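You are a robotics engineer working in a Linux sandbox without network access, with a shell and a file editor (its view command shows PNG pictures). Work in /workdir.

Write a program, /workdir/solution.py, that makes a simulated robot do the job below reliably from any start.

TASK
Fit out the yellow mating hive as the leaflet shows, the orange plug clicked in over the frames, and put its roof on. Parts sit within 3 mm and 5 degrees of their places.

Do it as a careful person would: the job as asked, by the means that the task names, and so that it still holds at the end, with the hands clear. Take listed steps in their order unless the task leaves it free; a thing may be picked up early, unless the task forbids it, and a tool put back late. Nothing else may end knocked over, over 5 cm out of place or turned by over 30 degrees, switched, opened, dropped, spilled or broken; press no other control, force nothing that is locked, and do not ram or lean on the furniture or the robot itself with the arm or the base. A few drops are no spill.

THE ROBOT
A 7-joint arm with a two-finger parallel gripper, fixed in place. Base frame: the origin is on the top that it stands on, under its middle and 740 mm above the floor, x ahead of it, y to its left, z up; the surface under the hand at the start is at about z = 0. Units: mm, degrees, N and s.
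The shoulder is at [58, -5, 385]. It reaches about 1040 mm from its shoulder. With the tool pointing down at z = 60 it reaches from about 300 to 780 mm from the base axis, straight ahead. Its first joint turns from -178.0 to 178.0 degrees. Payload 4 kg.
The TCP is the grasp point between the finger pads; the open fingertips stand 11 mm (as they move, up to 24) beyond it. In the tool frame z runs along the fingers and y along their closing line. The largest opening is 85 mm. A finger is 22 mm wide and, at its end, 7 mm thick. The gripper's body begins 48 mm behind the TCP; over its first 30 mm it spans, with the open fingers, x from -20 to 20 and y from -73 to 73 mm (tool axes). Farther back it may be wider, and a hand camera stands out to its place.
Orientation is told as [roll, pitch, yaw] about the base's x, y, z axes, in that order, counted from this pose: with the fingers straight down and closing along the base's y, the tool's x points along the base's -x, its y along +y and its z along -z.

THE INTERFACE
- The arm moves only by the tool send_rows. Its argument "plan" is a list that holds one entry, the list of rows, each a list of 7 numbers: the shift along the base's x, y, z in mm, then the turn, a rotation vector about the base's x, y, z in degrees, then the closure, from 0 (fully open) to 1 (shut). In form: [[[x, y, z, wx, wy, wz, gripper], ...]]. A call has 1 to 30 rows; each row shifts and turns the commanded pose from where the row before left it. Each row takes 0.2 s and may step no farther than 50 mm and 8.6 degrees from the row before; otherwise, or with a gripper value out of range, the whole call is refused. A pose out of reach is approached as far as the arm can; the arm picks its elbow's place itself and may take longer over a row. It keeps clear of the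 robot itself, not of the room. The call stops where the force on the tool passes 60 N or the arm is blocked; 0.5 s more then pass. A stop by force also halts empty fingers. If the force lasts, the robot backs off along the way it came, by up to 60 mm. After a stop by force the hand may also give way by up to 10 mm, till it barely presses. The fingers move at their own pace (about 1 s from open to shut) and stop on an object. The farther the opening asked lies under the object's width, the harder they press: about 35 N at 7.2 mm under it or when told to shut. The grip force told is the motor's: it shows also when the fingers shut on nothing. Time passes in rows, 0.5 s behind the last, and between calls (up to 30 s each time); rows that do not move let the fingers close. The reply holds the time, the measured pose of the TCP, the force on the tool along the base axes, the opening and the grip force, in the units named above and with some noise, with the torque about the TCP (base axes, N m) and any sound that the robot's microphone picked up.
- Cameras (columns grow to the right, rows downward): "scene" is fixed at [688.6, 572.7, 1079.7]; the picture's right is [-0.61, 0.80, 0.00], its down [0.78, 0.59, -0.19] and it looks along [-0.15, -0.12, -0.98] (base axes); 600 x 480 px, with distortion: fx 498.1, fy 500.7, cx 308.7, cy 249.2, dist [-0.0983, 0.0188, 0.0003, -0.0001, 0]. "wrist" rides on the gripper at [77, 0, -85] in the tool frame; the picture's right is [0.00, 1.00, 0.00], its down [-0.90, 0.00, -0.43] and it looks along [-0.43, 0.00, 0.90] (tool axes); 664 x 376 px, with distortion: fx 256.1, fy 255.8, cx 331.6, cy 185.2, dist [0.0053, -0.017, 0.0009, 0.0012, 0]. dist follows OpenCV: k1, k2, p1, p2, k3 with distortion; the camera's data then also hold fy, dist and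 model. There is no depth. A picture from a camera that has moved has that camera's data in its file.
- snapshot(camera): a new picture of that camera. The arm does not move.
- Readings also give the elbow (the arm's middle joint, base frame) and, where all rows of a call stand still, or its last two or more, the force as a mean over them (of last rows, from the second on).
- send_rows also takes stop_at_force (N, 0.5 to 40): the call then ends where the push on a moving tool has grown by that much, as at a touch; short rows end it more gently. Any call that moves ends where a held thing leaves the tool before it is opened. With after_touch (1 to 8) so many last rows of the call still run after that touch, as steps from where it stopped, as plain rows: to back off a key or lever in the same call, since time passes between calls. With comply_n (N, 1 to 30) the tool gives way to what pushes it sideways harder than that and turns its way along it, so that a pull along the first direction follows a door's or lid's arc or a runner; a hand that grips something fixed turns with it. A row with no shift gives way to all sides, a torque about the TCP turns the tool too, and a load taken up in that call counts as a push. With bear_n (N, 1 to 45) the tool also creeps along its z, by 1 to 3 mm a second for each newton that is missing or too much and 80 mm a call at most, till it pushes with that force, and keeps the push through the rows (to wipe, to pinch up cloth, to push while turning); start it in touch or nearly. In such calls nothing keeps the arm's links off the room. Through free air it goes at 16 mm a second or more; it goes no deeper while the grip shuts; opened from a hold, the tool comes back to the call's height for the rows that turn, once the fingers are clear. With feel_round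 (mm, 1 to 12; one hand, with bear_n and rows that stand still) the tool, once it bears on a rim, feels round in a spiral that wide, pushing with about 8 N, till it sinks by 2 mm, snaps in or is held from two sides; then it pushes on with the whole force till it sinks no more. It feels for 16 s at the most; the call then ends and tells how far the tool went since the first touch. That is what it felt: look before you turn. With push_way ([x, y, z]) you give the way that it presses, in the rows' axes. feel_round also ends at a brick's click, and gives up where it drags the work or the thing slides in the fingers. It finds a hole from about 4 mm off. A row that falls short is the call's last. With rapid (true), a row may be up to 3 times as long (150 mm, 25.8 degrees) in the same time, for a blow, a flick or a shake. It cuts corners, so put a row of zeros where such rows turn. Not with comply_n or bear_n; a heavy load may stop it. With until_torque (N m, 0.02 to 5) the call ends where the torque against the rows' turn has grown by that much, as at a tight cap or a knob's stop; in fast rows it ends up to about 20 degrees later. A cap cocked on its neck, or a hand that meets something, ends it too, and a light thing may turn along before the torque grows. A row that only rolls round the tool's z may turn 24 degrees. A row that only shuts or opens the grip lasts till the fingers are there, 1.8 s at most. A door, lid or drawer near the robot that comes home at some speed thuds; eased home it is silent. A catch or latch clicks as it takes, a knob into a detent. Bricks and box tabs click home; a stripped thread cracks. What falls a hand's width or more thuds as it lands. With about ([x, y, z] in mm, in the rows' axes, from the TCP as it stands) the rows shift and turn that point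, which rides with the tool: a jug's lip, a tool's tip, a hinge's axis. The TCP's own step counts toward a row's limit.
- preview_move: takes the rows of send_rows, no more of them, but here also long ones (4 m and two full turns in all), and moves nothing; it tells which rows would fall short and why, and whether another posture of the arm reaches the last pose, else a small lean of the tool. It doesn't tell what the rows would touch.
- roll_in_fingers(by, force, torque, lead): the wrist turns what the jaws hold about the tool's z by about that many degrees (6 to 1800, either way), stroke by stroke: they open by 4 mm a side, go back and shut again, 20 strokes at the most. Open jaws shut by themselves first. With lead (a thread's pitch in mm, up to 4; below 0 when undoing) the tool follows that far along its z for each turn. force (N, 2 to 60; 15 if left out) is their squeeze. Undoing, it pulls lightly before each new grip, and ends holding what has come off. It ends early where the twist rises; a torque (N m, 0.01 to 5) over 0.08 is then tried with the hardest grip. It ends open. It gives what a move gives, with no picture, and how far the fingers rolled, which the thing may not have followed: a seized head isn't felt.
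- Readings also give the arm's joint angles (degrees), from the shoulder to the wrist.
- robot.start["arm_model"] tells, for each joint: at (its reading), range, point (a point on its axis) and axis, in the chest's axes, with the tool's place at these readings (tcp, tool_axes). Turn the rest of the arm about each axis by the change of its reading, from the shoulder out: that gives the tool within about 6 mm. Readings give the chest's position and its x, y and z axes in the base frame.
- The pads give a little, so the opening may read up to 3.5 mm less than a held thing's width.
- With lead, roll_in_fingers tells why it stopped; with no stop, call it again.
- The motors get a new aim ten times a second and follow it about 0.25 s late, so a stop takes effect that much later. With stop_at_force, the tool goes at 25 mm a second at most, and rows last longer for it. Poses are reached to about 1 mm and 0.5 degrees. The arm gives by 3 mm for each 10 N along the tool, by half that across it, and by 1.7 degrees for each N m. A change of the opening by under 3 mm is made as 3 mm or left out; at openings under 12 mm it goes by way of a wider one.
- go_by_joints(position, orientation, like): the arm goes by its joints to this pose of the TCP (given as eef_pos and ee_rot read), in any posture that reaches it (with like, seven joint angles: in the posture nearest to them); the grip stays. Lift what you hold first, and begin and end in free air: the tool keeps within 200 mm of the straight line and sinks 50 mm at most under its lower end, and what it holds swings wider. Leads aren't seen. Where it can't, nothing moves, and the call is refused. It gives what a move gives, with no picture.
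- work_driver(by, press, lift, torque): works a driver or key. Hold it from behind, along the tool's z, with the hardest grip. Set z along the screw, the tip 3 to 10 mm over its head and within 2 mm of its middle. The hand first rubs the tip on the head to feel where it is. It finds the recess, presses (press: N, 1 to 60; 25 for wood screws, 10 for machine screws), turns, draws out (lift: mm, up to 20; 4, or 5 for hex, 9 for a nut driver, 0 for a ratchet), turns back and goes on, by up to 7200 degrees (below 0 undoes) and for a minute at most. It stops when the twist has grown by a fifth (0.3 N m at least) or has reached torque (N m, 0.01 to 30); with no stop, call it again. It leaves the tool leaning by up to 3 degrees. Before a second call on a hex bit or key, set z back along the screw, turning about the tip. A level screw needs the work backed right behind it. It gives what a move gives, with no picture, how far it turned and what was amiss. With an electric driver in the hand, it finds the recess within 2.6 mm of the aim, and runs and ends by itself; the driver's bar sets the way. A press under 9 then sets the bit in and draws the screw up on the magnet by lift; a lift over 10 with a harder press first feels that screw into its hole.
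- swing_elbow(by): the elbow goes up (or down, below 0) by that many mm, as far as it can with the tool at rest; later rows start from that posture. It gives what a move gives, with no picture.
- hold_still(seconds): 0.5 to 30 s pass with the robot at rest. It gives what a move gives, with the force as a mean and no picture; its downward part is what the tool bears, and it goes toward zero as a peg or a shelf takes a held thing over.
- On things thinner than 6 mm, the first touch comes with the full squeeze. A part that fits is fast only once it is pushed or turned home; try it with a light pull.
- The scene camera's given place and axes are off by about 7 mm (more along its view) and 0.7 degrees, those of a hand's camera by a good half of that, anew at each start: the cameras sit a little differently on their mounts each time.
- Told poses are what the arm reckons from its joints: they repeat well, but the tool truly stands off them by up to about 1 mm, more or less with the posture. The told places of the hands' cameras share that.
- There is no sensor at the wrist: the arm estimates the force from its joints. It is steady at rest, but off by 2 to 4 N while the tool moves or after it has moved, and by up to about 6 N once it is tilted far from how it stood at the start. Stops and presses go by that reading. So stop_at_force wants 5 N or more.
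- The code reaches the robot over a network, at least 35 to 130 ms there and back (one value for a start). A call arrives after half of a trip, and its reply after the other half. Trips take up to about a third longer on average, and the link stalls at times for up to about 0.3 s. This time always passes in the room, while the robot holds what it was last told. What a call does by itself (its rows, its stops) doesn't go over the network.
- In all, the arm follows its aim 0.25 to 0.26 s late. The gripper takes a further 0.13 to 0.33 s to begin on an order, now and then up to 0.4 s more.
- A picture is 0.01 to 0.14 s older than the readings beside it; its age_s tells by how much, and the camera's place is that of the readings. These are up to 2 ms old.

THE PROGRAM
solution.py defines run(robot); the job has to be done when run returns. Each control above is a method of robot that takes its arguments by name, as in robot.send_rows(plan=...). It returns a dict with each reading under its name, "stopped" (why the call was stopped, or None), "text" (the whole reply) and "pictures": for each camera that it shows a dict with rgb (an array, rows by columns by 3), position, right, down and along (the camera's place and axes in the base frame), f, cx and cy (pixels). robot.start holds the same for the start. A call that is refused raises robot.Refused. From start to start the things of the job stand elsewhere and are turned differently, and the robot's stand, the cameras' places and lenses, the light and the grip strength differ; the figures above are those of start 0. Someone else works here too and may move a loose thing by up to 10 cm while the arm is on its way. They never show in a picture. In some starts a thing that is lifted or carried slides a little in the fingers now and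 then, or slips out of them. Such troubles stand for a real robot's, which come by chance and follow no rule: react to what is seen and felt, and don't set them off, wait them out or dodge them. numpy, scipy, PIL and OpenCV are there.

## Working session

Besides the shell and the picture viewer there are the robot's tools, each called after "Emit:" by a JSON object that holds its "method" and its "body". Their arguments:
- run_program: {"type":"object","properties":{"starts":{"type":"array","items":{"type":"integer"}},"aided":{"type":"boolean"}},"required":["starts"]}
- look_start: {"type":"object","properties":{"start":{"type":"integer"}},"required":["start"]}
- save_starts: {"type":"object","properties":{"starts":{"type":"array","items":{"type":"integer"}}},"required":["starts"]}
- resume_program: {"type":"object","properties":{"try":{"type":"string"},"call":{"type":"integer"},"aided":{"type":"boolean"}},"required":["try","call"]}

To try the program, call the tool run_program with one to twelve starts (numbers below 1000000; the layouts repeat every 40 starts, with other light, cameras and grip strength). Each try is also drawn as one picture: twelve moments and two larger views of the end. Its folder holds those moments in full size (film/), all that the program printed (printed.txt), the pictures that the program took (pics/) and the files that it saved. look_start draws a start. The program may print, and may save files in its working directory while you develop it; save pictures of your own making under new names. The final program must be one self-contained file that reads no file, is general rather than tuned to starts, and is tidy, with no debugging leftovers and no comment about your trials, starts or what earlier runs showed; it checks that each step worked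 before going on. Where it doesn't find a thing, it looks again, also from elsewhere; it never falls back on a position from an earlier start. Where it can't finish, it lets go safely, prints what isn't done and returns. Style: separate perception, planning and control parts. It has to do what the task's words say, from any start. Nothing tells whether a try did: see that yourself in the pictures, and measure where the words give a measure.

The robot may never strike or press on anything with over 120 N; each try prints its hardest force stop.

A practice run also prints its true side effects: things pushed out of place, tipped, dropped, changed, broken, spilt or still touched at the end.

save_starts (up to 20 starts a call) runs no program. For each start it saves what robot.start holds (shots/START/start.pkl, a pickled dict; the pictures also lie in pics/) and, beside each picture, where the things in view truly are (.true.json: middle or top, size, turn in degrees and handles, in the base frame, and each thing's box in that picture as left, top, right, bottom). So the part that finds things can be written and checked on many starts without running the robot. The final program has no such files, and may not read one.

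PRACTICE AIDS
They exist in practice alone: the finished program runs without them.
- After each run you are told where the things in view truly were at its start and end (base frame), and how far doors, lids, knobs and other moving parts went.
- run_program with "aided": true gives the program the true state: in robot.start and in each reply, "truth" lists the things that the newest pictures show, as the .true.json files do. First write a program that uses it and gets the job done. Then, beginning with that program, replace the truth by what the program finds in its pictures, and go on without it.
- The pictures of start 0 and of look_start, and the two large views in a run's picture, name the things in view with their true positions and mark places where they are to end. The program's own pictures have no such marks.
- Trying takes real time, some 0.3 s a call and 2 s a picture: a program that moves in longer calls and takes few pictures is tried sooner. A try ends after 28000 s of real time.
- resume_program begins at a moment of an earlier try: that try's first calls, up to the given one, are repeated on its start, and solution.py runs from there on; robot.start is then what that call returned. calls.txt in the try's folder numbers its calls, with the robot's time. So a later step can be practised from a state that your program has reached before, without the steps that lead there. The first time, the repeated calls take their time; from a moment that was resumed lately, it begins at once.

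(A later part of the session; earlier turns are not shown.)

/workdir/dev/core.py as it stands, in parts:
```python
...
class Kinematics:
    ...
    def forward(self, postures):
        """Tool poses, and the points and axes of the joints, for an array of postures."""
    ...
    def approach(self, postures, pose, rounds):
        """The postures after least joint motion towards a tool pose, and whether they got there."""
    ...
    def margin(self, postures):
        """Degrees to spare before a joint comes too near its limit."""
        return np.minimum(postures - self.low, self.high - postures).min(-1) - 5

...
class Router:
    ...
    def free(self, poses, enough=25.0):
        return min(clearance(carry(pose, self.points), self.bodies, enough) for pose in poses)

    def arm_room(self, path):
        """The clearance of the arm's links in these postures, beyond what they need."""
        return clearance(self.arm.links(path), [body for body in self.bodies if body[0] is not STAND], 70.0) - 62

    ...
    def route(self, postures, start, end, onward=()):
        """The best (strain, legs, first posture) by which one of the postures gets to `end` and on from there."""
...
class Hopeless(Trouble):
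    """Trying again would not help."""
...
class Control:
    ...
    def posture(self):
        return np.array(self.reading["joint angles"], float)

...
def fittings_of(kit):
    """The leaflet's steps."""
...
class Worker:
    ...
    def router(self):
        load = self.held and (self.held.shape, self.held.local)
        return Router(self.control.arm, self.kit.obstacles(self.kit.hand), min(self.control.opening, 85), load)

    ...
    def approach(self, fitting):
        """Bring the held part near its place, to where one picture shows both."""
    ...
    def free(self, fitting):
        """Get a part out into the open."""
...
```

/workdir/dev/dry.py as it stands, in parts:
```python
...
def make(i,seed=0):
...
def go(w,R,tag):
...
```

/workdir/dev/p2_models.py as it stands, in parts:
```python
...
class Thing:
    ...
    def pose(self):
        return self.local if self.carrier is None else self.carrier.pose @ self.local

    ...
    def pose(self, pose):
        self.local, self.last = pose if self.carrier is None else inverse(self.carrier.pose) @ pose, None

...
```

```bash
cd /workdir/dev; sed -n 265,320p p5_planning.py; cat p4_kit.py
```

```text
# A held thing is brought to `entry` mm over its place, and measured again `low` mm over it.
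# `local` is the pose in the frame of the thing that takes it, if that is not the table.
Place = collections.namedtuple("Place", "pose entry low cost local", defaults=[30.0, 8.0, 0.0, None])
# The hand comes and goes with this opening along `way`, a vector that rises by 1.
Room = collections.namedtuple("Room", "cost opening way")
Plan = collections.namedtuple("Plan", "cost grip start place taking leaving onward")


class Planner:
    """Chooses how to take a thing so that it can be brought to one of several places."""

    def __init__(self, kinematics, kit):
        self.arm, self.kit = kinematics, kit
        self.failures = []  # tool poses that have given trouble

    @staticmethod
    def lifts(thing, start, bodies):
        """The ways, as (cost, way), along which a thing can be lifted from where it is."""
        skin, own = carry(start, thing.shape.skin(6)), start[:3, 2] / max(start[2, 2], 0.1)
        ways = [(0.0, own)] * int(0.9 < start[2, 2] < 0.999) + [(0.0, UP)] + [(1.5, way) for way in SLANTS]
        enough = min(clearance(skin + UP, bodies, 1.0), 1.0) - 1.5
        free = [(cost, way) for cost, way in ways
                if all(clearance(skin + height * way, bodies, 1.0) > enough for height in (6, 15, 30, 50, HOVER))]
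        return free or ways[:1]

    def room(self, tool, width, margins, bodies, own, ways=((0.0, UP),)):
        """The best room for the hand to come to a tool pose round the body `own`, or to leave it."""
        best, shut = Room(np.inf, None, UP), hand_clearance(tool, width, bodies)
        for margin in margins if shut >= 0.8 else ():
            opening = min(width + 2 * margin, 85)
            least = min(shut, hand_clearance(tool, opening, bodies))
            for cost, way in ways if least >= 0.8 else ():
                stroke = (raised(tool, height, way) for height in (0, 12, 30, 50, HOVER))
                if all(hand_clearance(pose, opening, bodies + [own], 1.0) >= 0.8 for pose in stroke):
                    cost += 2 / least + 1.5 / margin + 3 * sum(within(tool, other, 30, 17) for other in self.failures)
                    best = Room(cost, opening, way) if cost < best.cost else best
                    break
            if least > 5 and best.opening:
                break
        return best

    def taking(self, thing, start, grip, bodies, ways):
        """The room for picking a thing up; a twisted grip also needs room for the thing to turn."""
        for share in (0.5, 1.0) if grip.twist else ():
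            turned = start @ turned_about(np.eye(4), grip.pinch, z=share * grip.twist)
            if clearance(carry(turned, thing.shape.skin(15)) + 4 * UP, bodies, 4.0) < 3:
                return Room(np.inf, None, UP)
        margins = (30, 20) if grip.twist else (9, 6, 4, 2.5)
        return self.room(start @ grip.before, grip.width, margins, bodies, (thing.shape, start), ways)

    def leaving(self, thing, place, grip, bodies):
        return self.room(place.pose @ grip.tool, grip.width, (6, 4, 2.5), bodies, (thing.shape, place.pose))

    def ease(self, tools, height):
        """A cost for how near the limits of reach a vertical stroke above each tool pose lies."""


# How far a pose may be off, along and about the axes.
FLAT = (12, 12, 0.05, 0.02, 0.02, 8)
ON_TABLE = (12, 12, 0.6, 0.2, 0.2, 8)  # as the arm's own errors make it seem
IN_SLOT = (2, 3, 2, 2, 2, 2)
IN_RACK = (0.2, 3, 1, 0.5, 2, 1)
SEATED = (1.2, 1.2, 0.3, 0.3, 0.3, 1)
IN_HAND = (0.5, 0.7, 1.5, 0.4, 3, 0.4)
SLIPPED = (3, 0.7, 3, 0.5, 4, 0.5)
COCKED = (3, 1.5, 3, 4, 4, 2)
MISJUDGED = (8, 8, 6, 0.7, 0.7, 3)  # by a camera that is not calibrated
ADRIFT = (8, 8, 8, 8, 8, 8)
WORKSPACE = 1150

# A fitted pose, the share of its border that the pictures bear out, and how many points of that border show.
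Fit = collections.namedtuple("Fit", "share count pose")
NO_FIT = Fit(0.0, 0, None)


def table_doubt(view):
    return ON_TABLE if view.tool is not None and view.camera.calibrated else FLAT


def best_of(fits):
    return max(fits, key=lambda found: found.share * found.count ** 0.25, default=NO_FIT)


def settle_on_table(view, shape, pose, others):
    unknown = Unknown(shape, pose, shift(*carry(pose, shape.centre)), table_doubt(view), others)
    fit([view], [unknown], (5, 4, 3, 2, 1.5))
    share, count = agreement(view, shape, unknown.pose, others)
    framed = view.shows(view.project(carry(unknown.pose, shape.skin(20)))).mean()
    return Fit(share * min(1.0, 0.5 + framed), count, unknown.pose)


def spots(view, marks, radius, height, others, near):
    """Places on the table over which the picture shows a patch of these materials, the likeliest first."""
    centre, span = (np.zeros(2), WORKSPACE) if near is None else near
    cell = np.clip(radius / 12, 3, 8)
    steps = np.arange(-span - radius, span + radius, cell)
    x, y = np.meshgrid(centre[0] + steps, centre[1] + steps)
    points = np.stack([x, y, 0 * x + height], -1)
    uv, rays = view.project(points), points - view.pose[:3, 3]
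    cover = np.max([lookup(view.likeness(mark), uv) for mark in marks], 0)
    cover *= view.shows(uv, 0) & (unit(rays) @ view.pose[:3, 2] > 0.45)
    marked = cover > 0.1
    cover[marked] *= np.isinf(view.cast(others, unit(rays[marked]))[0])
    core, wide = (cv2.GaussianBlur(cover, (0, 0), size * radius / cell) for size in (0.45, 1.0))
    patch = core - 0.9 * wide
    peak = (patch == cv2.dilate(patch, np.ones((7, 7)))) & (patch > 0.03) & (np.hypot(x - centre[0], y - centre[1]) < span)
    return points[peak][np.argsort(-patch[peak])]


def bar_handles(width):
    """A hanging part is taken across its top bar, or by a lug when it lies flat."""
    return [Handle((0, 0, -5), "x", width, (0, -25, 25))] + [
        Handle((0, y, -5), "z", 10, (0, -6, 6), range(0, 360, 10)) for y in (-61, 61)]


def edge_handles(width, edge, side, foot):
    """A hanging part may also be taken across any of its edges, or by the lip of its top bar."""
    points = [(0, y, z) for y in (-side, side) for z in (-35, -60, foot)] + [(0, 0, foot)]
    return [Handle(point, "x", edge, tilts=ALL_ROUND) for point in points] + [
        Handle((0, y, -5), "x", width, tilts=ALL_ROUND) for y in (-61, -45, 45, 61)] + [
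        Handle((x, y, -5), "z", 10, tilts=(0, 180)) for x in (-4.3, 4.3) for y in (-36, -18, 0, 18, 36)]


class Kit:
    """Where the things are, as far as the pictures have shown."""

    def __init__(self):
        self.bench = None
        self.hand = Thing("hand", finger_shape(85))
        self.leaflet = Thing("leaflet", LEAFLET, [PAPER], [LEAFLET_LEAN])
        self.hive = Thing("hive", HIVE, [YELLOW, LINER], handles=[
            Handle((0, y, RIM - 2.5), "y", 5, (-90, -45, 0, 45, 90), (0,)) for y in (-71.5, 71.5)] + [
            Handle((x, 0, RIM - 2.5), "x", 4.6, (-40, 0, 40), (0,)) for x in (-118.7, 118.7)])
        self.rack = Thing("rack", RACK, [PINE, COMB, BROWN])
        self.rest = Thing("plug rest", REST, [BROWN], period=0)
        self.gate = Thing("gate", GATE, [RED], [turn(x=75.56), turn(x=-90)], handles=[
            Handle((0, -1.5, 76), "x", 50, tilts=range(-60, 61, 5)),
            Handle((0, -1.5, 55), "x", 50, tilts=range(-110, 111, 10)),
            Handle((0, -1.5, 15), "x", 50, tilts=range(40, 321, 10)),
            Handle((0, -12, 72), "x", 26, tilts=range(-90, 91, 10)),
            Handle((0, -1.5, 40), "z", 80, tilts=range(0, 360, 20))])
        self.feeder = Thing("feeder", FEEDER, [BLUE], [turn(), turn(y=90), turn(x=90)], 180, [
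            Handle((0, 0, 83), "y", 12), Handle((0, 0, 70), "x", 50, (-35, 35), range(-110, 111, 10))], [
            Handle((0, y, z), "x", 50, tilts=ALL_ROUND) for y in (-44, 0, 44) for z in (12, 45, 78)] + [
            Handle((x, y, 84), "x", 3, tilts=range(-30, 31, 15)) for x in (-23.5, 23.5) for y in (-30, 30)] + [
            Handle((0, y, 84), "y", 3, tilts=range(-15, 16, 15)) for y in (-54.5, 54.5)])
        self.excluder = Thing("excluder", EXCLUDER, [WHITE], [turn(y=88.64), turn(x=83.25)], 180,
                              bar_handles(8), edge_handles(8, 4, 53.5, -91))
        self.frames = [Thing(f"frame {number}", FRAME, [PINE, COMB], [turn(y=88.5), turn(x=80.3), turn()], 180,
                             bar_handles(14), edge_handles(14, 10, 51, -83)) for number in (1, 2, 3, 4)]
        twists = (0, -12, 12, -24, 24)
        self.board = Thing("crown board", BOARD, [PLY], handles=[
            Handle((0, 0, 17), "x", 12, (0, -22, 22), twists=twists), Handle((0, 0, 17), "y", 76)], spares=[
            Handle((x, y, 3), "z", 6, tilts=ALL_ROUND) for x in (-104, 0, 104) for y in (-57, 0, 57) if x or y])
        self.plug = Thing("plug", PLUG, [ORANGE], [turn(y=90), turn(y=62.6), turn(y=180)], 0, [
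            Handle((0, 0, 9), "y", 27.5, tilts=range(-180, 180, 5))])
        self.roof = Thing("roof", ROOF, [BROWN], period=180, handles=[
            Handle((0, 0, 53), "y", 18, (0, -18, 18, -34, 34), twists=twists)])
        self.parts = self.frames + [self.excluder, self.gate, self.feeder, self.board, self.plug, self.roof]
        for thing, place in zip(self.parts, RACK_FRAMES + [RACK_EXCLUDER]):
            thing.carrier, thing.local, thing.seat = self.rack, place, place
        self.things = [self.hive, self.feeder, self.board, self.rack, self.roof, self.leaflet, self.gate, self.plug,
                       self.rest, self.excluder] + self.frames

    def bodies(self, *without):
        """Shape and pose of all known things but these and what they carry."""
        return [(thing.shape, thing.pose) for thing in self.things
                if thing.known and not any(thing is other or thing.rides(other) for other in without)]

    def obstacles(self, *without):
        """The bodies, the robot's stand, and the wall, which runs behind the robot and the leaflet."""
        fixed = [(STAND, np.eye(4)), (POLE, np.eye(4))]
        if self.leaflet.known:
            foot, top = carry(self.leaflet.pose, [(0, 0, 0), (0, 0, 307)])
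            mirrored = np.cross(top, foot)[2] < 0
            fixed.append((WALL, turn(z=heading(top)) @ (shift(z=1500) @ turn(x=180) if mirrored else turn())))
        return self.bodies(*without) + fixed

    def loose(self):
        return [thing for thing in self.things if thing.carrier is None]

    def standing(self):
        """The things that are known to rest on the table."""
        return [thing for thing in self.loose() if thing.known and thing.levelled(thing.pose) is not None]

    def mark_bench(self):
        """Note the stretch of the bench that the things stand on: it is sure to bear a part."""
        feet = np.vstack([carry(pose, shape.skin(20)) for shape, pose in self.bodies()] + [[(60, 0, 0)]])
        self.bench = cv2.convexHull(feet[feet[:, 2] < 12, :2].astype(np.float32))

    def inland(self, site):
        """How far a place lies inside that stretch."""
        return cv2.pointPolygonTest(self.bench, (float(site[0]), float(site[1])), True)

    def over_hive(self, thing):
        """Whether a thing lies in the hive or on it."""
        if not thing.known:
            return False
        points = carry(inverse(self.hive.pose) @ thing.pose, thing.shape.skin(12))
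        return bool(np.all(np.abs(points[:, :2]) < (116, 69), axis=1).any())

    def laden(self, thing):
        """The shape of a thing together with what it carries."""
        load = [box for other in self.things if other.carrier is thing for box in other.shape.boxes_at(other.local)]
        return Shape(thing.shape.boxes + load, thing.shape.rods) if load else thing.shape

    def plausible(self, thing, pose):
        """Whether a thing can rest in this pose: borne under its middle, and not deep inside anything."""
        points = carry(pose, thing.shape.skin(5))
        gaps = np.min([points[:, 2]] + [shape.distance(carry(inverse(other), points))
                                        for shape, other in self.obstacles(thing)], 0)
        contacts, middle = points[gaps < 3.5, :2].astype(np.float32), carry(pose, [thing.shape.centre])
        if self.leaflet.known and UNDER_LEAFLET.distance(carry(inverse(upright(self.leaflet.pose)), middle)) < 0:
            return False
        return gaps.min() > -3 and len(contacts) > 0 \
            and cv2.pointPolygonTest(cv2.convexHull(contacts), middle[0, :2].tolist(), True) > -9

    # ---- fitting near a given pose

    def unknown(self, thing, sigma, pose):
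        pivot = shift(*carry(pose, thing.shape.centre))
        if thing.carrier is self.hand:
            pivot = self.hand.pose @ shift(z=15) @ turn(y=heading(self.hand.pose[2, [2, 0]]))
        elif thing.carrier is self.rack:
            pivot = pose @ shift(z=8 - thing.seat[2, 3])
        elif thing.carrier is not None:
            pivot[:3, :3] = thing.carrier.pose[:3, :3]
        others = [(other.shape, other.pose) for other in self.things if other.known and other is not thing]
        if self.excluder.rides(self.hive) and (thing is self.hive or thing.rides(self.hive)):
            others.append((SHADOW, self.hive.pose))
        return Unknown(thing.shape, pose, pivot, sigma, others)

    def refit(self, views, thing, sigma, pose):
        fits = []
        for reaches in ((4, 3, 2, 1.5) if views[0].tool is None else (6, 4, 3, 2, 1.5), (2, 1.5, 1.5)):
            unknown = self.unknown(thing, sigma, pose)
            fit(views, [unknown], reaches)
            shares, counts = np.array([agreement(view, thing.shape, unknown.pose, unknown.others + view.robot)
                                       for view in views]).T
            fits.append(Fit(shares @ counts / max(counts.sum(), 1), counts.sum(), unknown.pose))
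            if fits[0].share > 0.7:
                break
        return max(fits, key=lambda found: found.share)

    def remeasure(self, views, thing):
        """The fit of a part that does not lie on the table; it is taken to be in its seat if that looks as good."""
        if thing.carrier is self.rack:
            slot, foot = self.rack.pose @ thing.seat, (0, 0, 8 - thing.seat[2, 3])
            leaning = []
            for lean in (0, -6, 6, -12, 12, -18, 18, -24, 24):
                if best_of(leaning).share < 0.7:
                    leaning.append(self.refit(views, thing, IN_RACK, slot @ turned_about(np.eye(4), foot, y=lean)))
            return max(leaning, key=lambda found: found.share + 0.15 * (found is leaning[0]))
        found = self.refit(views, thing, IN_SLOT, thing.pose)
        if thing.seat is None:
            return found
        seated = self.refit(views, thing, SEATED, thing.carrier.pose @ thing.seat)
        return found if seated.share < 0.75 and found.share > max(seated.share + 0.07, 0.6) else seated

    def sight_hive(self, view):
        """The fit of the hive in the picture of a camera that is not calibrated yet."""
        hive, others = self.hive, self.bodies(self.hive) + view.robot
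        poses = [raised(hive.pose, height) @ turn(z=yaw) for height in (-10, -5, 0, 5, 10) for yaw in (-2, 0, 2)]
        guesses = search(view, HIVE, poses, others, 28, 2.0)
        found = best_of(self.refit([view], hive, MISJUDGED, guess) for _, guess in guesses[:3])
        if found.share < 0.7:
            moved = self.find(view, hive, (hive.centre[:2], 150), hive.pose)
            found = best_of([found, self.refit([view], hive, MISJUDGED, moved.pose)]) if moved.share else found
        return found

    def landing_board(self, view, pose):
        """How much speaks for the landing board of a hive in this pose, or against it."""
        points = carry(pose, HIVE.skin(4)[HIVE.skin(4)[:, 1] < -76])
        rays, uv = points - view.pose[:3, 3], view.project(points)
        depth = view.cast([(HIVE, pose)] + self.bodies(self.hive) + view.robot, unit(rays))[0]
        seen = view.shows(uv) & (depth > np.linalg.norm(rays, axis=1) - 1)
        return (lookup(view.likeness(LINER), uv[None])[0] - 0.3)[seen].sum()

    def calibrate(self, views, sightings):
        """Fit the cameras' errors to pictures in which the hive seems to stand so; whether they all agree then."""
        ahead, reverse = (sum(self.landing_board(view, pose @ turn(z=yaw)) for view, pose in zip(views, sightings))
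                          for yaw in (0, 180))
        sightings = [pose @ turn(z=180 * (reverse > ahead)) for pose in sightings]
        unknown = self.unknown(self.hive, FLAT, upright(sightings[-1]))
        reconcile(views, sightings, unknown)
        fit(views, [unknown], (3, 2, 1.5, 1.5), calibrate=True)
        for view in views:
            view.camera.calibrated = True
        for thing in self.loose():
            if thing.known:
                thing.pose = unknown.pose @ (turn() if thing is self.hive else inverse(sightings[0]) @ thing.pose)
        self.hive.sure = all(agreement(view, HIVE, unknown.pose, unknown.others + view.robot)[0] > 0.55 for view in views)
        return self.hive.sure

    def learn(self, view, but=()):
        Chart(view, self.bodies()).learn(but)

    def track(self, view, thing):
        """Bring a thing's pose up to date. True if seen, False if it has gone, None if the picture does not tell."""
        level, close = thing.levelled(thing.pose) if thing.carrier is None else None, view.tool is not None
        if level is not None:
            found = self.refit([view], thing, table_doubt(view), level)
        else:
            found = self.remeasure([view], thing) if close else NO_FIT
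        if found.count < 25:
            return None
        if found.share < 0.6 and level is not None:
            other = self.find(view, thing, (thing.centre[:2], 150), level)
            if other.share > max(found.share + 0.1, 0.55) and other.count > 0.6 * found.count:
                found = other
        if found.share < 0.45:
            thing.sure &= found.share > 0.3
            return None if found.share > 0.3 else False
        if close or not np.less(thing.offset(found.pose, thing.pose), (7, 15)).all():
            thing.pose, thing.sure = found.pose, close
        return True

    def gauge(self, view, part):
        """Measure how a part sits in the fingers, where it may have sunk or turned; whether it shows there."""
        tool, others = self.hand.pose, self.bodies(part) + view.robot
        down, pads = -unit(tool[2, :3] * (1, 0, 1)), (0, 0, 15)

        def trials(sigma, drops, turns):
            poses = [tool @ raised(turned_about(part.local, pads, **angles), drop, down)
                     for drop in drops for angles in turns]
            guesses = search(view, part.shape, poses, others, 4, 2.0, tool[:3, [0, 2]].T)
            return [self.refit([view], part, sigma, guess) for _, guess in guesses[:8]]

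        def merit(found):
            move = inverse(tool) @ found.pose @ inverse(part.local)
            slide = carry(move, pads) - pads
            oddness = np.linalg.norm(slide - 0.7 * max(slide @ down, 0) * down) + 0.3 * np.linalg.norm(rotvec(move))
            left_over = uncovered(view, part.shape, found.pose, RED) if part is self.gate else 0
            return found.share + 0.09 * (found is fits[0]) - oddness / 80 - 3 / (found.count + 1) - left_over / 1500

        fits = [self.refit([view], part, IN_HAND, part.pose)]
        fits += trials(SLIPPED, (0, 6, 12), [{"y": angle} for angle in range(-16, 17, 4)])
        if max(fits, key=merit).share < 0.78:
            fits += trials(SLIPPED, (0, 6, 12, 18, 24), [{"y": angle} for angle in range(-60, 61, 5)])
            fits += trials(COCKED, (0,), [{"x": angle} for angle in range(-20, 21, 4)])
        found = max(fits, key=merit)
        self.debug = fits, np.array([uncovered(view, part.shape, f.pose, RED) for f in fits]), np.array([merit(f) for f in fits])
        if found.share >= 0.35:
            part.pose = found.pose
        return found.share >= 0.35

    # ---- searching

    def find(self, view, thing, near=None, like=None):
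        """The best fit of a thing on the table, `near` (place, radius) or anywhere, turned `like` a pose or anyhow."""
        shape, others = self.laden(thing), self.bodies(thing) + view.robot
        marked = np.isin(shape.material, thing.marks)
        low, high = shape.low[marked].min(0), shape.high[marked].max(0)
        middle, radius = (low + high) / 2, np.linalg.norm(np.sort(high - low)[1:]) / 2
        step = np.clip(800 / shape.radius, 4, 20)
        turns = [turn(z=yaw) @ like for yaw in step * np.arange(-(50 // step), 50 // step + 1)] if like is not None else [
            turn(z=yaw) @ rest for rest in thing.rests
            for yaw in np.arange(0, max(thing.period, 1) if abs(rest[2, 2]) > 0.99 else 360, step)]
        turns = [shift(*-carry(pose, middle)[:2]) @ pose for pose in turns]
        fits = [] if like is None else [settle_on_table(view, shape, like, others)]
        for spot in spots(view, thing.marks, radius, carry(turns[0], middle)[2], others, near)[:8]:
            gap, tried = np.clip(0.06 * shape.radius * view.scale(spot), 1.3, 2.5), []
            for _, pose in search(view, shape, shift(*spot[:2]) @ np.array(turns), others, 0.5 * radius + 5, gap):
                if len(tried) < 4 and all(thing.offset(pose, other)[1] > 25 for other in tried):
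                    tried.append(pose)
                    fits.append(settle_on_table(view, shape, pose, others))
                    if 0.3 < fits[-1].share < 0.8:
                        fits += [settle_on_table(view, shape, slid, others)
                                 for _, slid in search(view, shape, [fits[-1].pose], others, 18, 1.3)]
            if best_of(fits).share > 0.65:
                break
        return best_of(fits)

    def spot(self, view, thing, near=None):
        """Search the table for a thing, by default all round the hive; whether it was found."""
        if near is None and self.hive.known and thing is not self.hive:
            near = self.hive.centre[:2], 520 if thing is self.leaflet else 700
        found = self.find(view, thing, near)
        seen = found.share > 0.5 and (self.bench is None or self.inland(found.pose[:2, 3]) > -150)
        if seen:
            thing.pose, thing.sure = found.pose, False
        return seen

    def update(self, view):
        """Look for all things on the table in a picture of the whole bench."""
        for thing in self.loose():
            if self.track(view, thing) is False if thing.known else thing.last is None:
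                thing.sure = False
                self.spot(view, thing)
        self.learn(view)

    def quest(self, views, thing, centre, span):
        odds, bodies = views[0].camera.odds(), self.bodies(thing)
        return Quest([Chart(view, bodies).weigh(odds) for view in views], thing.shape, bodies, centre, span)

    def seek(self, views, thing, centre):
        """The merit and the fit of the best pose, whatever it is, in which close pictures show a part near a place."""
        quest, tried, results = self.quest(views, thing, centre, 260), [], [(0.0, NO_FIT)]

        def examine(pose, sigma=ADRIFT):
            found = self.refit(views, thing, sigma, pose)
            colours = quest.rate(found.pose[None] @ shift(*thing.shape.centre))[0]
            framed = sum(view.shows(view.project(carry(found.pose, thing.shape.centre)), 10) for view in views)
            if found.count > 60 and framed > 1 and colours > 0 and self.plausible(thing, found.pose):
                results.append(((found.share + 0.5 * colours) * found.count ** 0.25, found))
                results.sort(key=lambda result: -result[0])

        for hint in thing.hints:
            examine(hint, IN_SLOT)
        for pose in quest.best(thing.hints):
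            if len(tried) < 12 and not any(np.less(thing.offset(pose, other), (12, 15)).all() for other in tried):
                tried.append(pose)
                examine(pose)
        for step in quest.random.normal(0, 3, (12, 6)):
            if 0.3 < results[0][1].share < 0.75:
                examine(nudged(results[0][1].pose @ shift(*thing.shape.centre), step) @ shift(*-thing.shape.centre))
        return results[0]

    def recover(self, views, centre):
        """Check the parts round a place against close pictures, and search these for all that are lost."""
        shaken = {}
        for thing in self.parts:
            if thing.known and thing.levelled(thing.pose) is None and np.linalg.norm(thing.centre[:2] - centre) < 260:
                found = self.remeasure(views, thing)
                if found.count > 60 and found.share < 0.6:
                    shaken[thing] = thing.carrier, thing.local, thing.seat, thing.sure
                elif found.count > 60:
                    thing.pose = found.pose
        for thing in shaken:
            thing.lose()
        while True:
            lost = [thing for thing in self.parts if not thing.known and thing.last is not None]
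            finds = {shape: self.seek(views, thing, centre) for shape, thing in {t.shape: t for t in lost}.items()}
            shape = max(finds, key=lambda shape: finds[shape][1].share, default=None)
            if shape is None or finds[shape][1].share < 0.58:
                break
            pose = finds[shape][1].pose
            thing = min((thing for thing in lost if thing.shape is shape), key=lambda thing: apart(thing.last, pose)[0])
            level = thing.levelled(pose)
            thing.pose, thing.sure = pose if level is None else level, True
        for thing, state in shaken.items():
            if not thing.known:
                found = self.refit(views, thing, IN_SLOT, thing.last)
                if found.count <= 60 or found.share > 0.4:
                    (thing.carrier, thing.local, thing.seat, thing.sure), thing.last = state, None
```

```bash
cd /workdir/dev; export OMP_NUM_THREADS=1; cat > t39.py <<'E'
from dry import *
i=int(sys.argv[1]); w,R=make(i); tta=Worker.travel_to_any
def why(r,first,last):
    path = np.linspace(first, last, 20)
    poses = r.arm.forward(path)[0]
    points = poses[:, :3, 3]
    stray = cdist(points, np.linspace(points[0], points[-1], 20)).min(1).max()
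    sinking = points[[0, -1], 2].min() - points[:, 2].min()
    return f'stray {stray:.0f} sink {sinking:.0f} margin {r.arm.margin(last):.0f} room {r.arm_room(path):.0f} free {r.free(poses):.0f}'
def f(s,goals):
    try: return tta(s,goals)
    except Trouble:
        c=s.control; r=s.router(); end,onward=goals[0]
        print('now',c.posture.round(),c.pose[:3,3].round(), 'range', c.arm.low, c.arm.high)
        for hub in (r.hub(end),c.pose):
            postures = [other for other in c.arm.postures(hub) if r.arm_room(other[None]) > 5]
            while postures and (route := r.route(np.array(postures), hub, end, onward)):
                print('  to',route[2].round(),hub[:3,3].round(),why(r,c.posture,route[2]))
                for count in (3,5):
                    P=np.linspace(c.posture,route[2],count); poses=c.arm.forward(P)[0]; poses[:, :3, 3] = np.linspace(poses[0, :3, 3], poses[-1, :3, 3], count)
                    P=[c.arm.approach(p[None], q, 6)[0][0] for p,q in zip(P,poses)]
                    print('      ',[why(r,a,b) for a,b in zip(P,P[1:])])
                postures = [other for other in postures if np.abs(other - route[2]).max() > 20]
        raise Hopeless('x')
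Worker.travel_to_any=f
if sys.argv[2]=='plug':
    for x in fittings_of(w.kit)[:-2]: x.thing.carrier,x.thing.local,x.thing.sure=x.base,x.seat,True
go(w,R,i)
E
(python t39.py 13 plug; python t39.py 31 g) > /tmp/a.txt 2>&1 & (python t39.py 16 plug; python t39.py 33 g) > /tmp/b.txt 2>&1; wait; cat /tmp/a.txt /tmp/b.txt | cut -c1-260
```

```text
now [-20.  18. -43. 110.  -1.  49.  59.] [416. 171. 324.] range [-175. -126. -175.    2. -175. -117. -175.] [175. 126. 175. 145. 175. 117. 175.]
  to [ 56.  17.  41.  99. 157. -68. -90.] [417. 221. 363.] stray 275 sink 2 margin 13 room -2 free 25
       ['stray 936 sink 23 margin -457 room -153 free -95', 'stray 955 sink 18 margin 13 room -150 free -95']
       ['stray 50 sink 16 margin 4 room -2 free 25', 'stray 714 sink 36 margin -457 room -108 free -94', 'stray 640 sink 40 margin 5 room -129 free -95', 'stray 33 sink 0 margin 13 room 8 free 25']
  to [ 72.  24.  68.  99. 146. -74. -79.] [417. 221. 363.] stray 281 sink 6 margin 24 room -2 free 25
       ['stray 678 sink 102 margin -536 room -85 free -5', 'stray 610 sink 0 margin 24 room -86 free 25']
       ['stray 43 sink 18 margin 5 room -2 free 25', 'stray 617 sink 24 margin -536 room -86 free 25', 'stray 507 sink 0 margin 4 room -80 free 25', 'stray 30 sink 0 margin 24 room 8 free 25']
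  to [ 78.  44.  97.  99. 128. -93. -60.] [417. 221. 363.] stray 312 sink 19 margin 19 room -2 free 25
       ['stray 64 sink 61 margin -13 room -2 free 25', 'stray 231 sink 0 margin 19 room 4 free 25']
       ['stray 62 sink 32 margin 8 room -31 free 25', 'stray 183 sink 133 margin -13 room -31 free 25', 'stray 62 sink 0 margin 4 room 8 free 25', 'stray 30 sink 0 margin 19 room 8 free 25']
  to [ 53.  15.  48. 112. 149. -57. -90.] [416. 171. 324.] stray 254 sink 6 margin 21 room -2 free 25
       ['stray 678 sink 222 margin -462 room -152 free -26', 'stray 787 sink 74 margin 21 room -154 free -42']
       ['stray 41 sink 22 margin 7 room -2 free 25', 'stray 679 sink 165 margin -462 room -151 free -49', 'stray 698 sink 94 margin -3 room -151 free -59', 'stray 50 sink 1 margin 21 room 8 free 25']
  to [ 69.  24.  74. 112. 138. -65. -78.] [416. 171. 324.] stray 258 sink 13 margin 28 room -2 free 25
       ['stray 237 sink 0 margin -13 room -102 free 25', 'stray 431 sink 0 margin 28 room -67 free 25']
       ['stray 38 sink 23 margin 8 room -2 free 25', 'stray 258 sink 0 margin -13 room -98 free 25', 'stray 242 sink 0 margin -3 room -93 free 25', 'stray 50 sink 2 margin 28 room 8 free 25']
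  to [ 73.  45.  99. 112. 122. -88. -59.] [416. 171. 324.] stray 289 sink 38 margin 24 room -2 free 25
       ['stray 84 sink 42 margin -9 room -2 free 25', 'stray 265 sink 0 margin 24 room 8 free 25']
       ['stray 36 sink 25 margin 9 room -2 free 25', 'stray 98 sink 29 margin -9 room 8 free 25', 'stray 76 sink 0 margin -0 room 8 free 25', 'stray 35 sink 0 margin 24 room 8 free 25']
13 [30s]  |plug FAIL x []
now [  12.   19.  -19.  102. -160.  -88.   24.] [343.  40. 360.] range [-175. -126. -175.    2. -175. -117. -175.] [175. 126. 175. 145. 175. 117. 175.]
  to [ 31.  20.   0. 106.  24.  88.  31.] [335.  15. 360.] stray 416 sink 67 margin 24 room 8 free 25
       ['stray 696 sink 126 margin -177 room -155 free -95', 'stray 520 sink 207 margin 24 room -156 free -27']
       ['stray 26 sink 1 margin -7 room 8 free 25', 'stray 630 sink 66 margin -177 room -137 free -31', 'stray 489 sink 156 margin 20 room -141 free -26', 'stray 48 sink 23 margin 24 room 8 free 25']
  to [ 57.  22.  36. 107.  17.  83.  43.] [335.  15. 360.] stray 406 sink 76 margin 29 room 8 free 25
       ['stray 510 sink 0 margin -392 room -122 free -41', 'stray 420 sink 0 margin 29 room -147 free -61']
       ['stray 18 sink 1 margin -5 room 8 free 25', 'stray 438 sink 0 margin -392 room -154 free -54', 'stray 379 sink 0 margin 14 room -142 free -41', 'stray 32 sink 25 margin 29 room 8 free 25']
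  to [  5.  24. -35. 105.  31.  94.  19.] [335.  15. 360.] stray 426 sink 60 margin 18 room 8 free 25
       ['stray 110 sink 17 margin -86 room -74 free 25', 'stray 311 sink 45 margin 18 room -74 free 25']
       ['stray 38 sink 2 margin -9 room 8 free 25', 'stray 252 sink 108 margin -86 room -74 free -28', 'stray 380 sink 28 margin 28 room -74 free 25', 'stray 50 sink 18 margin 18 room 8 free 25']
  to [ 73.  29.  61. 107.   9.  80.  56.] [335.  15. 360.] stray 395 sink 85 margin 32 room 8 free 25
       ['stray 743 sink 83 margin -455 room -154 free -183', 'stray 731 sink 67 margin 32 room -148 free -171']
       ['stray 15 sink 1 margin -2 room 8 free 25', 'stray 756 sink 90 margin -455 room -153 free -193', 'stray 749 sink 78 margin 10 room -155 free -182', 'stray 28 sink 27 margin 32 room 8 free 25']
  to [ 82.  48.  91. 107.  -8.  81.  84.] [335.  15. 360.] stray 380 sink 107 margin 31 room 8 free 25
       ['stray 788 sink 231 margin -568 room -150 free -153', 'stray 674 sink 226 margin 31 room -138 free -142']
       ['stray 10 sink 1 margin 4 room 8 free 25', 'stray 707 sink 189 margin -568 room -104 free -105', 'stray 632 sink 177 margin -150 room -149 free -94', 'stray 349 sink 4 margin 31 room -84 free 25']
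  to [ -9.  33. -59. 104.  37. 102.   7.] [335.  15. 360.] stray 437 sink 51 margin 10 room 8 free 25
       ['stray 369 sink 347 margin -330 room -98 free -68', 'stray 497 sink 462 margin 10 room -95 free -188']
       ['stray 15 sink 11 margin -10 room 8 free 25', 'stray 361 sink 347 margin -330 room -98 free -70', 'stray 535 sink 482 margin 31 room -97 free -195', 'stray 42 sink 16 margin 10 room 8 free 25']
  to [  54.   20.   38.  103.    9.   83. -138.] [343.  40. 360.] stray 414 sink 45 margin 29 room 8 free 25
       ['stray 1032 sink 624 margin -2033 room -410 free -395', 'stray 949 sink 743 margin 29 room -415 free -460']
       ['stray 20 sink 1 margin -4 room 8 free 25', 'stray 1118 sink 605 margin -2033 room -409 free -380', 'stray 952 sink 728 margin 10 room -408 free -424', 'stray 26 sink 21 margin 29 room 8 free 25']
  to [  26.   18.    0.  102.   16.   86. -151.] [343.  40. 360.] stray 423 sink 39 margin 19 room 8 free 25
       ['stray 932 sink 818 margin -1231 room -363 free -484', 'stray 958 sink 734 margin 19 room -328 free -418']
       ['stray 25 sink 1 margin -6 room 8 free 25', 'stray 931 sink 808 margin -1231 room -338 free -472', 'stray 1003 sink 742 margin 15 room -315 free -425', 'stray 44 sink 20 margin 19 room 8 free 25']
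  to [  70.   27.   64.  104.    0.   82. -125.] [343.  40. 360.] stray 404 sink 56 margin 30 room 8 free 25
       ['stray 443 sink 84 margin -351 room -52 free -39', 'stray 637 sink 196 margin 30 room -82 free -47']
       ['stray 18 sink 1 margin -1 room 8 free 25', 'stray 267 sink 94 margin -351 room -28 free -50', 'stray 433 sink 165 margin 7 room -84 free -49', 'stray 30 sink 29 margin 30 room 8 free 25']
  to [ 78.  46.  94. 104. -17.  87. -98.] [343.  40. 360.] stray 390 sink 82 margin 25 room 8 free 25
       ['stray 823 sink 0 margin -186 room -86 free 22', 'stray 719 sink 130 margin 25 room -85 free -65']
       ['stray 13 sink 1 margin 5 room 8 free 25', 'stray 803 sink 0 margin -186 room -85 free 17', 'stray 826 sink 179 margin -712 room -128 free -95', 'stray 800 sink 83 margin 25 room -131 free -78']
  to [  -2.   22.  -38.  101.   25.   90. -163.] [343.  40. 360.] stray 432 sink 34 margin 7 room 8 free 25
       ['stray 550 sink 351 margin -158 room -98 free -40', 'stray 674 sink 114 margin 7 room -98 free -94']
       ['stray 36 sink 1 margin -7 room 8 free 25', 'stray 567 sink 239 margin -158 room -98 free -77', 'stray 641 sink 124 margin 23 room -98 free -81', 'stray 49 sink 16 margin 7 room 8 free 25']
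  to [ 78.  46.  94. 104. 163. -87.  82.] [343.  40. 360.] stray 560 sink 63 margin 7 room 8 free 25
       ['stray 516 sink 67 margin -529 room -278 free -421', 'stray 673 sink 97 margin 7 room -296 free -445']
       ['stray 64 sink 27 margin 1 room 8 free 25', 'stray 552 sink 79 margin -529 room -285 free -431', 'stray 646 sink 99 margin -2 room -298 free -448', 'stray 72 sink 47 margin 7 room 8 free 25']
  to [-22.  49. -90. 101.  42. 112. 163.] [343.  40. 360.] stray 468 sink 21 margin 0 room 8 free 25
       ['stray 592 sink 224 margin -304 room -155 free -48', 'stray 690 sink 274 margin 0 room -157 free -88']
       ['stray 79 sink 20 margin -52 room -9 free 25', 'stray 620 sink 304 margin -304 room -147 free -69', 'stray 650 sink 274 margin 17 room -152 free -95', 'stray 33 sink 11 margin 0 room 8 free 25']
31 [57s]  |gate FAIL x ['shunt', 'stage']
now [  89.   15.   19.   97.   -5.   68. -109.] [167. 388. 362.] range [-175. -126. -175.    2. -175. -117. -175.] [175. 126. 175. 145. 175. 117. 175.]
  to [ 91.  32. -29. 111. -94. -73.  45.] [136. 527. 360.] stray 185 sink 10 margin 29 room 8 free 25
       ['stray 84 sink 80 margin 4 room 8 free 25', 'stray 87 sink 0 margin 29 room 8 free 25']
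       ['stray 20 sink 8 margin 21 room 8 free 25', 'stray 77 sink 68 margin 4 room 8 free 25', 'stray 25 sink 21 margin 1 room 8 free 25', 'stray 40 sink 0 margin 29 room 8 free 25']
  to [ 77.  39. -51. 111. -88. -87.  44.] [136. 527. 360.] stray 200 sink 16 margin 25 room 8 free 25
       ['stray 91 sink 89 margin 2 room 8 free 25', 'stray 103 sink 0 margin 25 room 8 free 25']
       ['stray 21 sink 9 margin 21 room 8 free 25', 'stray 77 sink 70 margin 2 room 8 free 25', 'stray 15 sink 11 margin 0 room 8 free 25', 'stray 38 sink 0 margin 25 room 8 free 25']
  to [  45.   20.  -41.   96. -166.  -69.   52.] [167. 388. 362.] stray 337 sink 0 margin 4 room 8 free 25
       ['stray 573 sink 191 margin -502 room -150 free -95', 'stray 658 sink 233 margin 4 room -154 free -93']
       ['stray 48 sink 14 margin 7 room 8 free 25', 'stray 636 sink 191 margin -502 room -150 free -95', 'stray 652 sink 221 margin 5 room -151 free -95', 'stray 49 sink 12 margin 4 room -1 free 25']
  to [  31.   28.  -65.   96. -153.  -73.   39.] [167. 388. 362.] stray 331 sink 2 margin 17 room 8 free 25
       ['stray 566 sink 240 margin -408 room -98 free -95', 'stray 507 sink 115 margin 17 room -98 free -83']
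       ['stray 41 sink 14 margin 10 room 8 free 25', 'stray 391 sink 329 margin -408 room -98 free -95', 'stray 392 sink 296 margin 4 room -98 free -95', 'stray 48 sink 9 margin 17 room 8 free 25']
  to [  26.   46.  -92.   95. -134.  -88.   18.] [167. 388. 362.] stray 335 sink 14 margin 24 room 8 free 25
       ['stray 669 sink 45 margin -390 room -67 free -58', 'stray 612 sink 46 margin 24 room -67 free -79']
       ['stray 32 sink 14 margin 14 room 8 free 25', 'stray 638 sink 50 margin -390 room -67 free -77', 'stray 619 sink 54 margin 6 room -67 free -70', 'stray 28 sink 0 margin 24 room 8 free 25']
16 [14s]  |plug FAIL x []
now [  7.  31.  -3.  75.  17.  75. -95.] [587.   6. 359.] range [-175. -126. -175.    2. -175. -117. -175.] [175. 126. 175. 145. 175. 117. 175.]
  to [  18.   34.    0.   82. -141.  -81. -120.] [554. -39. 360.] stray 358 sink 9 margin 29 room 8 free 25
       ['stray 1245 sink 14 margin -544 room -152 free -72', 'stray 1043 sink 144 margin 29 room -156 free -95']
       ['stray 48 sink 28 margin 30 room 8 free 25', 'stray 1152 sink 38 margin -544 room -156 free -95', 'stray 1049 sink 30 margin -3 room -151 free -94', 'stray 79 sink 0 margin 29 room 8 free 25']
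  to [   4.   37.  -24.   81. -130.  -89. -128.] [554. -39. 360.] stray 368 sink 10 margin 23 room 8 free 25
       ['stray 632 sink 221 margin -440 room -156 free -95', 'stray 820 sink 239 margin 23 room -155 free -95']
       ['stray 48 sink 33 margin 30 room 8 free 25', 'stray 525 sink 278 margin -440 room -154 free -95', 'stray 623 sink 301 margin -4 room -154 free -109', 'stray 70 sink 0 margin 23 room 8 free 25']
  to [  32.   35.   24.   82. -153.  -75. -111.] [554. -39. 360.] stray 346 sink 11 margin 17 room 8 free 25
       ['stray 684 sink 0 margin -367 room -143 free -95', 'stray 704 sink 0 margin 17 room -155 free -95']
       ['stray 48 sink 26 margin 30 room 8 free 25', 'stray 598 sink 0 margin -367 room -156 free -95', 'stray 597 sink 0 margin -2 room -81 free -50', 'stray 90 sink 0 margin 17 room 8 free 25']
  to [  -6.   42.  -45.   81. -120.  -98. -135.] [554. -39. 360.] stray 377 sink 12 margin 14 room 8 free 25
       ['stray 1076 sink 96 margin -503 room -150 free -93', 'stray 812 sink 197 margin 14 room -156 free -95']
       ['stray 51 sink 39 margin 30 room 8 free 25', 'stray 837 sink 239 margin -503 room -126 free -95', 'stray 622 sink 139 margin -4 room -114 free -93', 'stray 64 sink 0 margin 14 room 8 free 25']
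  to [ -21.   45.  -64.   74. -127.  -92.   61.] [587.   6. 359.] stray 393 sink 11 margin 20 room 8 free 25
       ['stray 1244 sink 0 margin -473 room -148 free -92', 'stray 1104 sink 0 margin 20 room -149 free -92']
       ['stray 58 sink 45 margin 32 room 8 free 25', 'stray 1248 sink 0 margin -473 room -156 free -95', 'stray 1154 sink 0 margin 10 room -151 free -95', 'stray 75 sink 0 margin 20 room 8 free 25']
  to [ 43.  42.  66.  76. 155. -77. 118.] [587.   6. 359.] stray 346 sink 8 margin 15 room 8 free 25
       ['stray 838 sink 162 margin -912 room -151 free -95', 'stray 986 sink 95 margin 15 room -154 free -83']
       ['stray 56 sink 6 margin 19 room 8 free 25', 'stray 758 sink 134 margin -912 room -155 free -46', 'stray 830 sink 109 margin 17 room -147 free -65', 'stray 64 sink 23 margin 15 room 8 free 25']
33 [16s]  |gate FAIL x ['stage']
```

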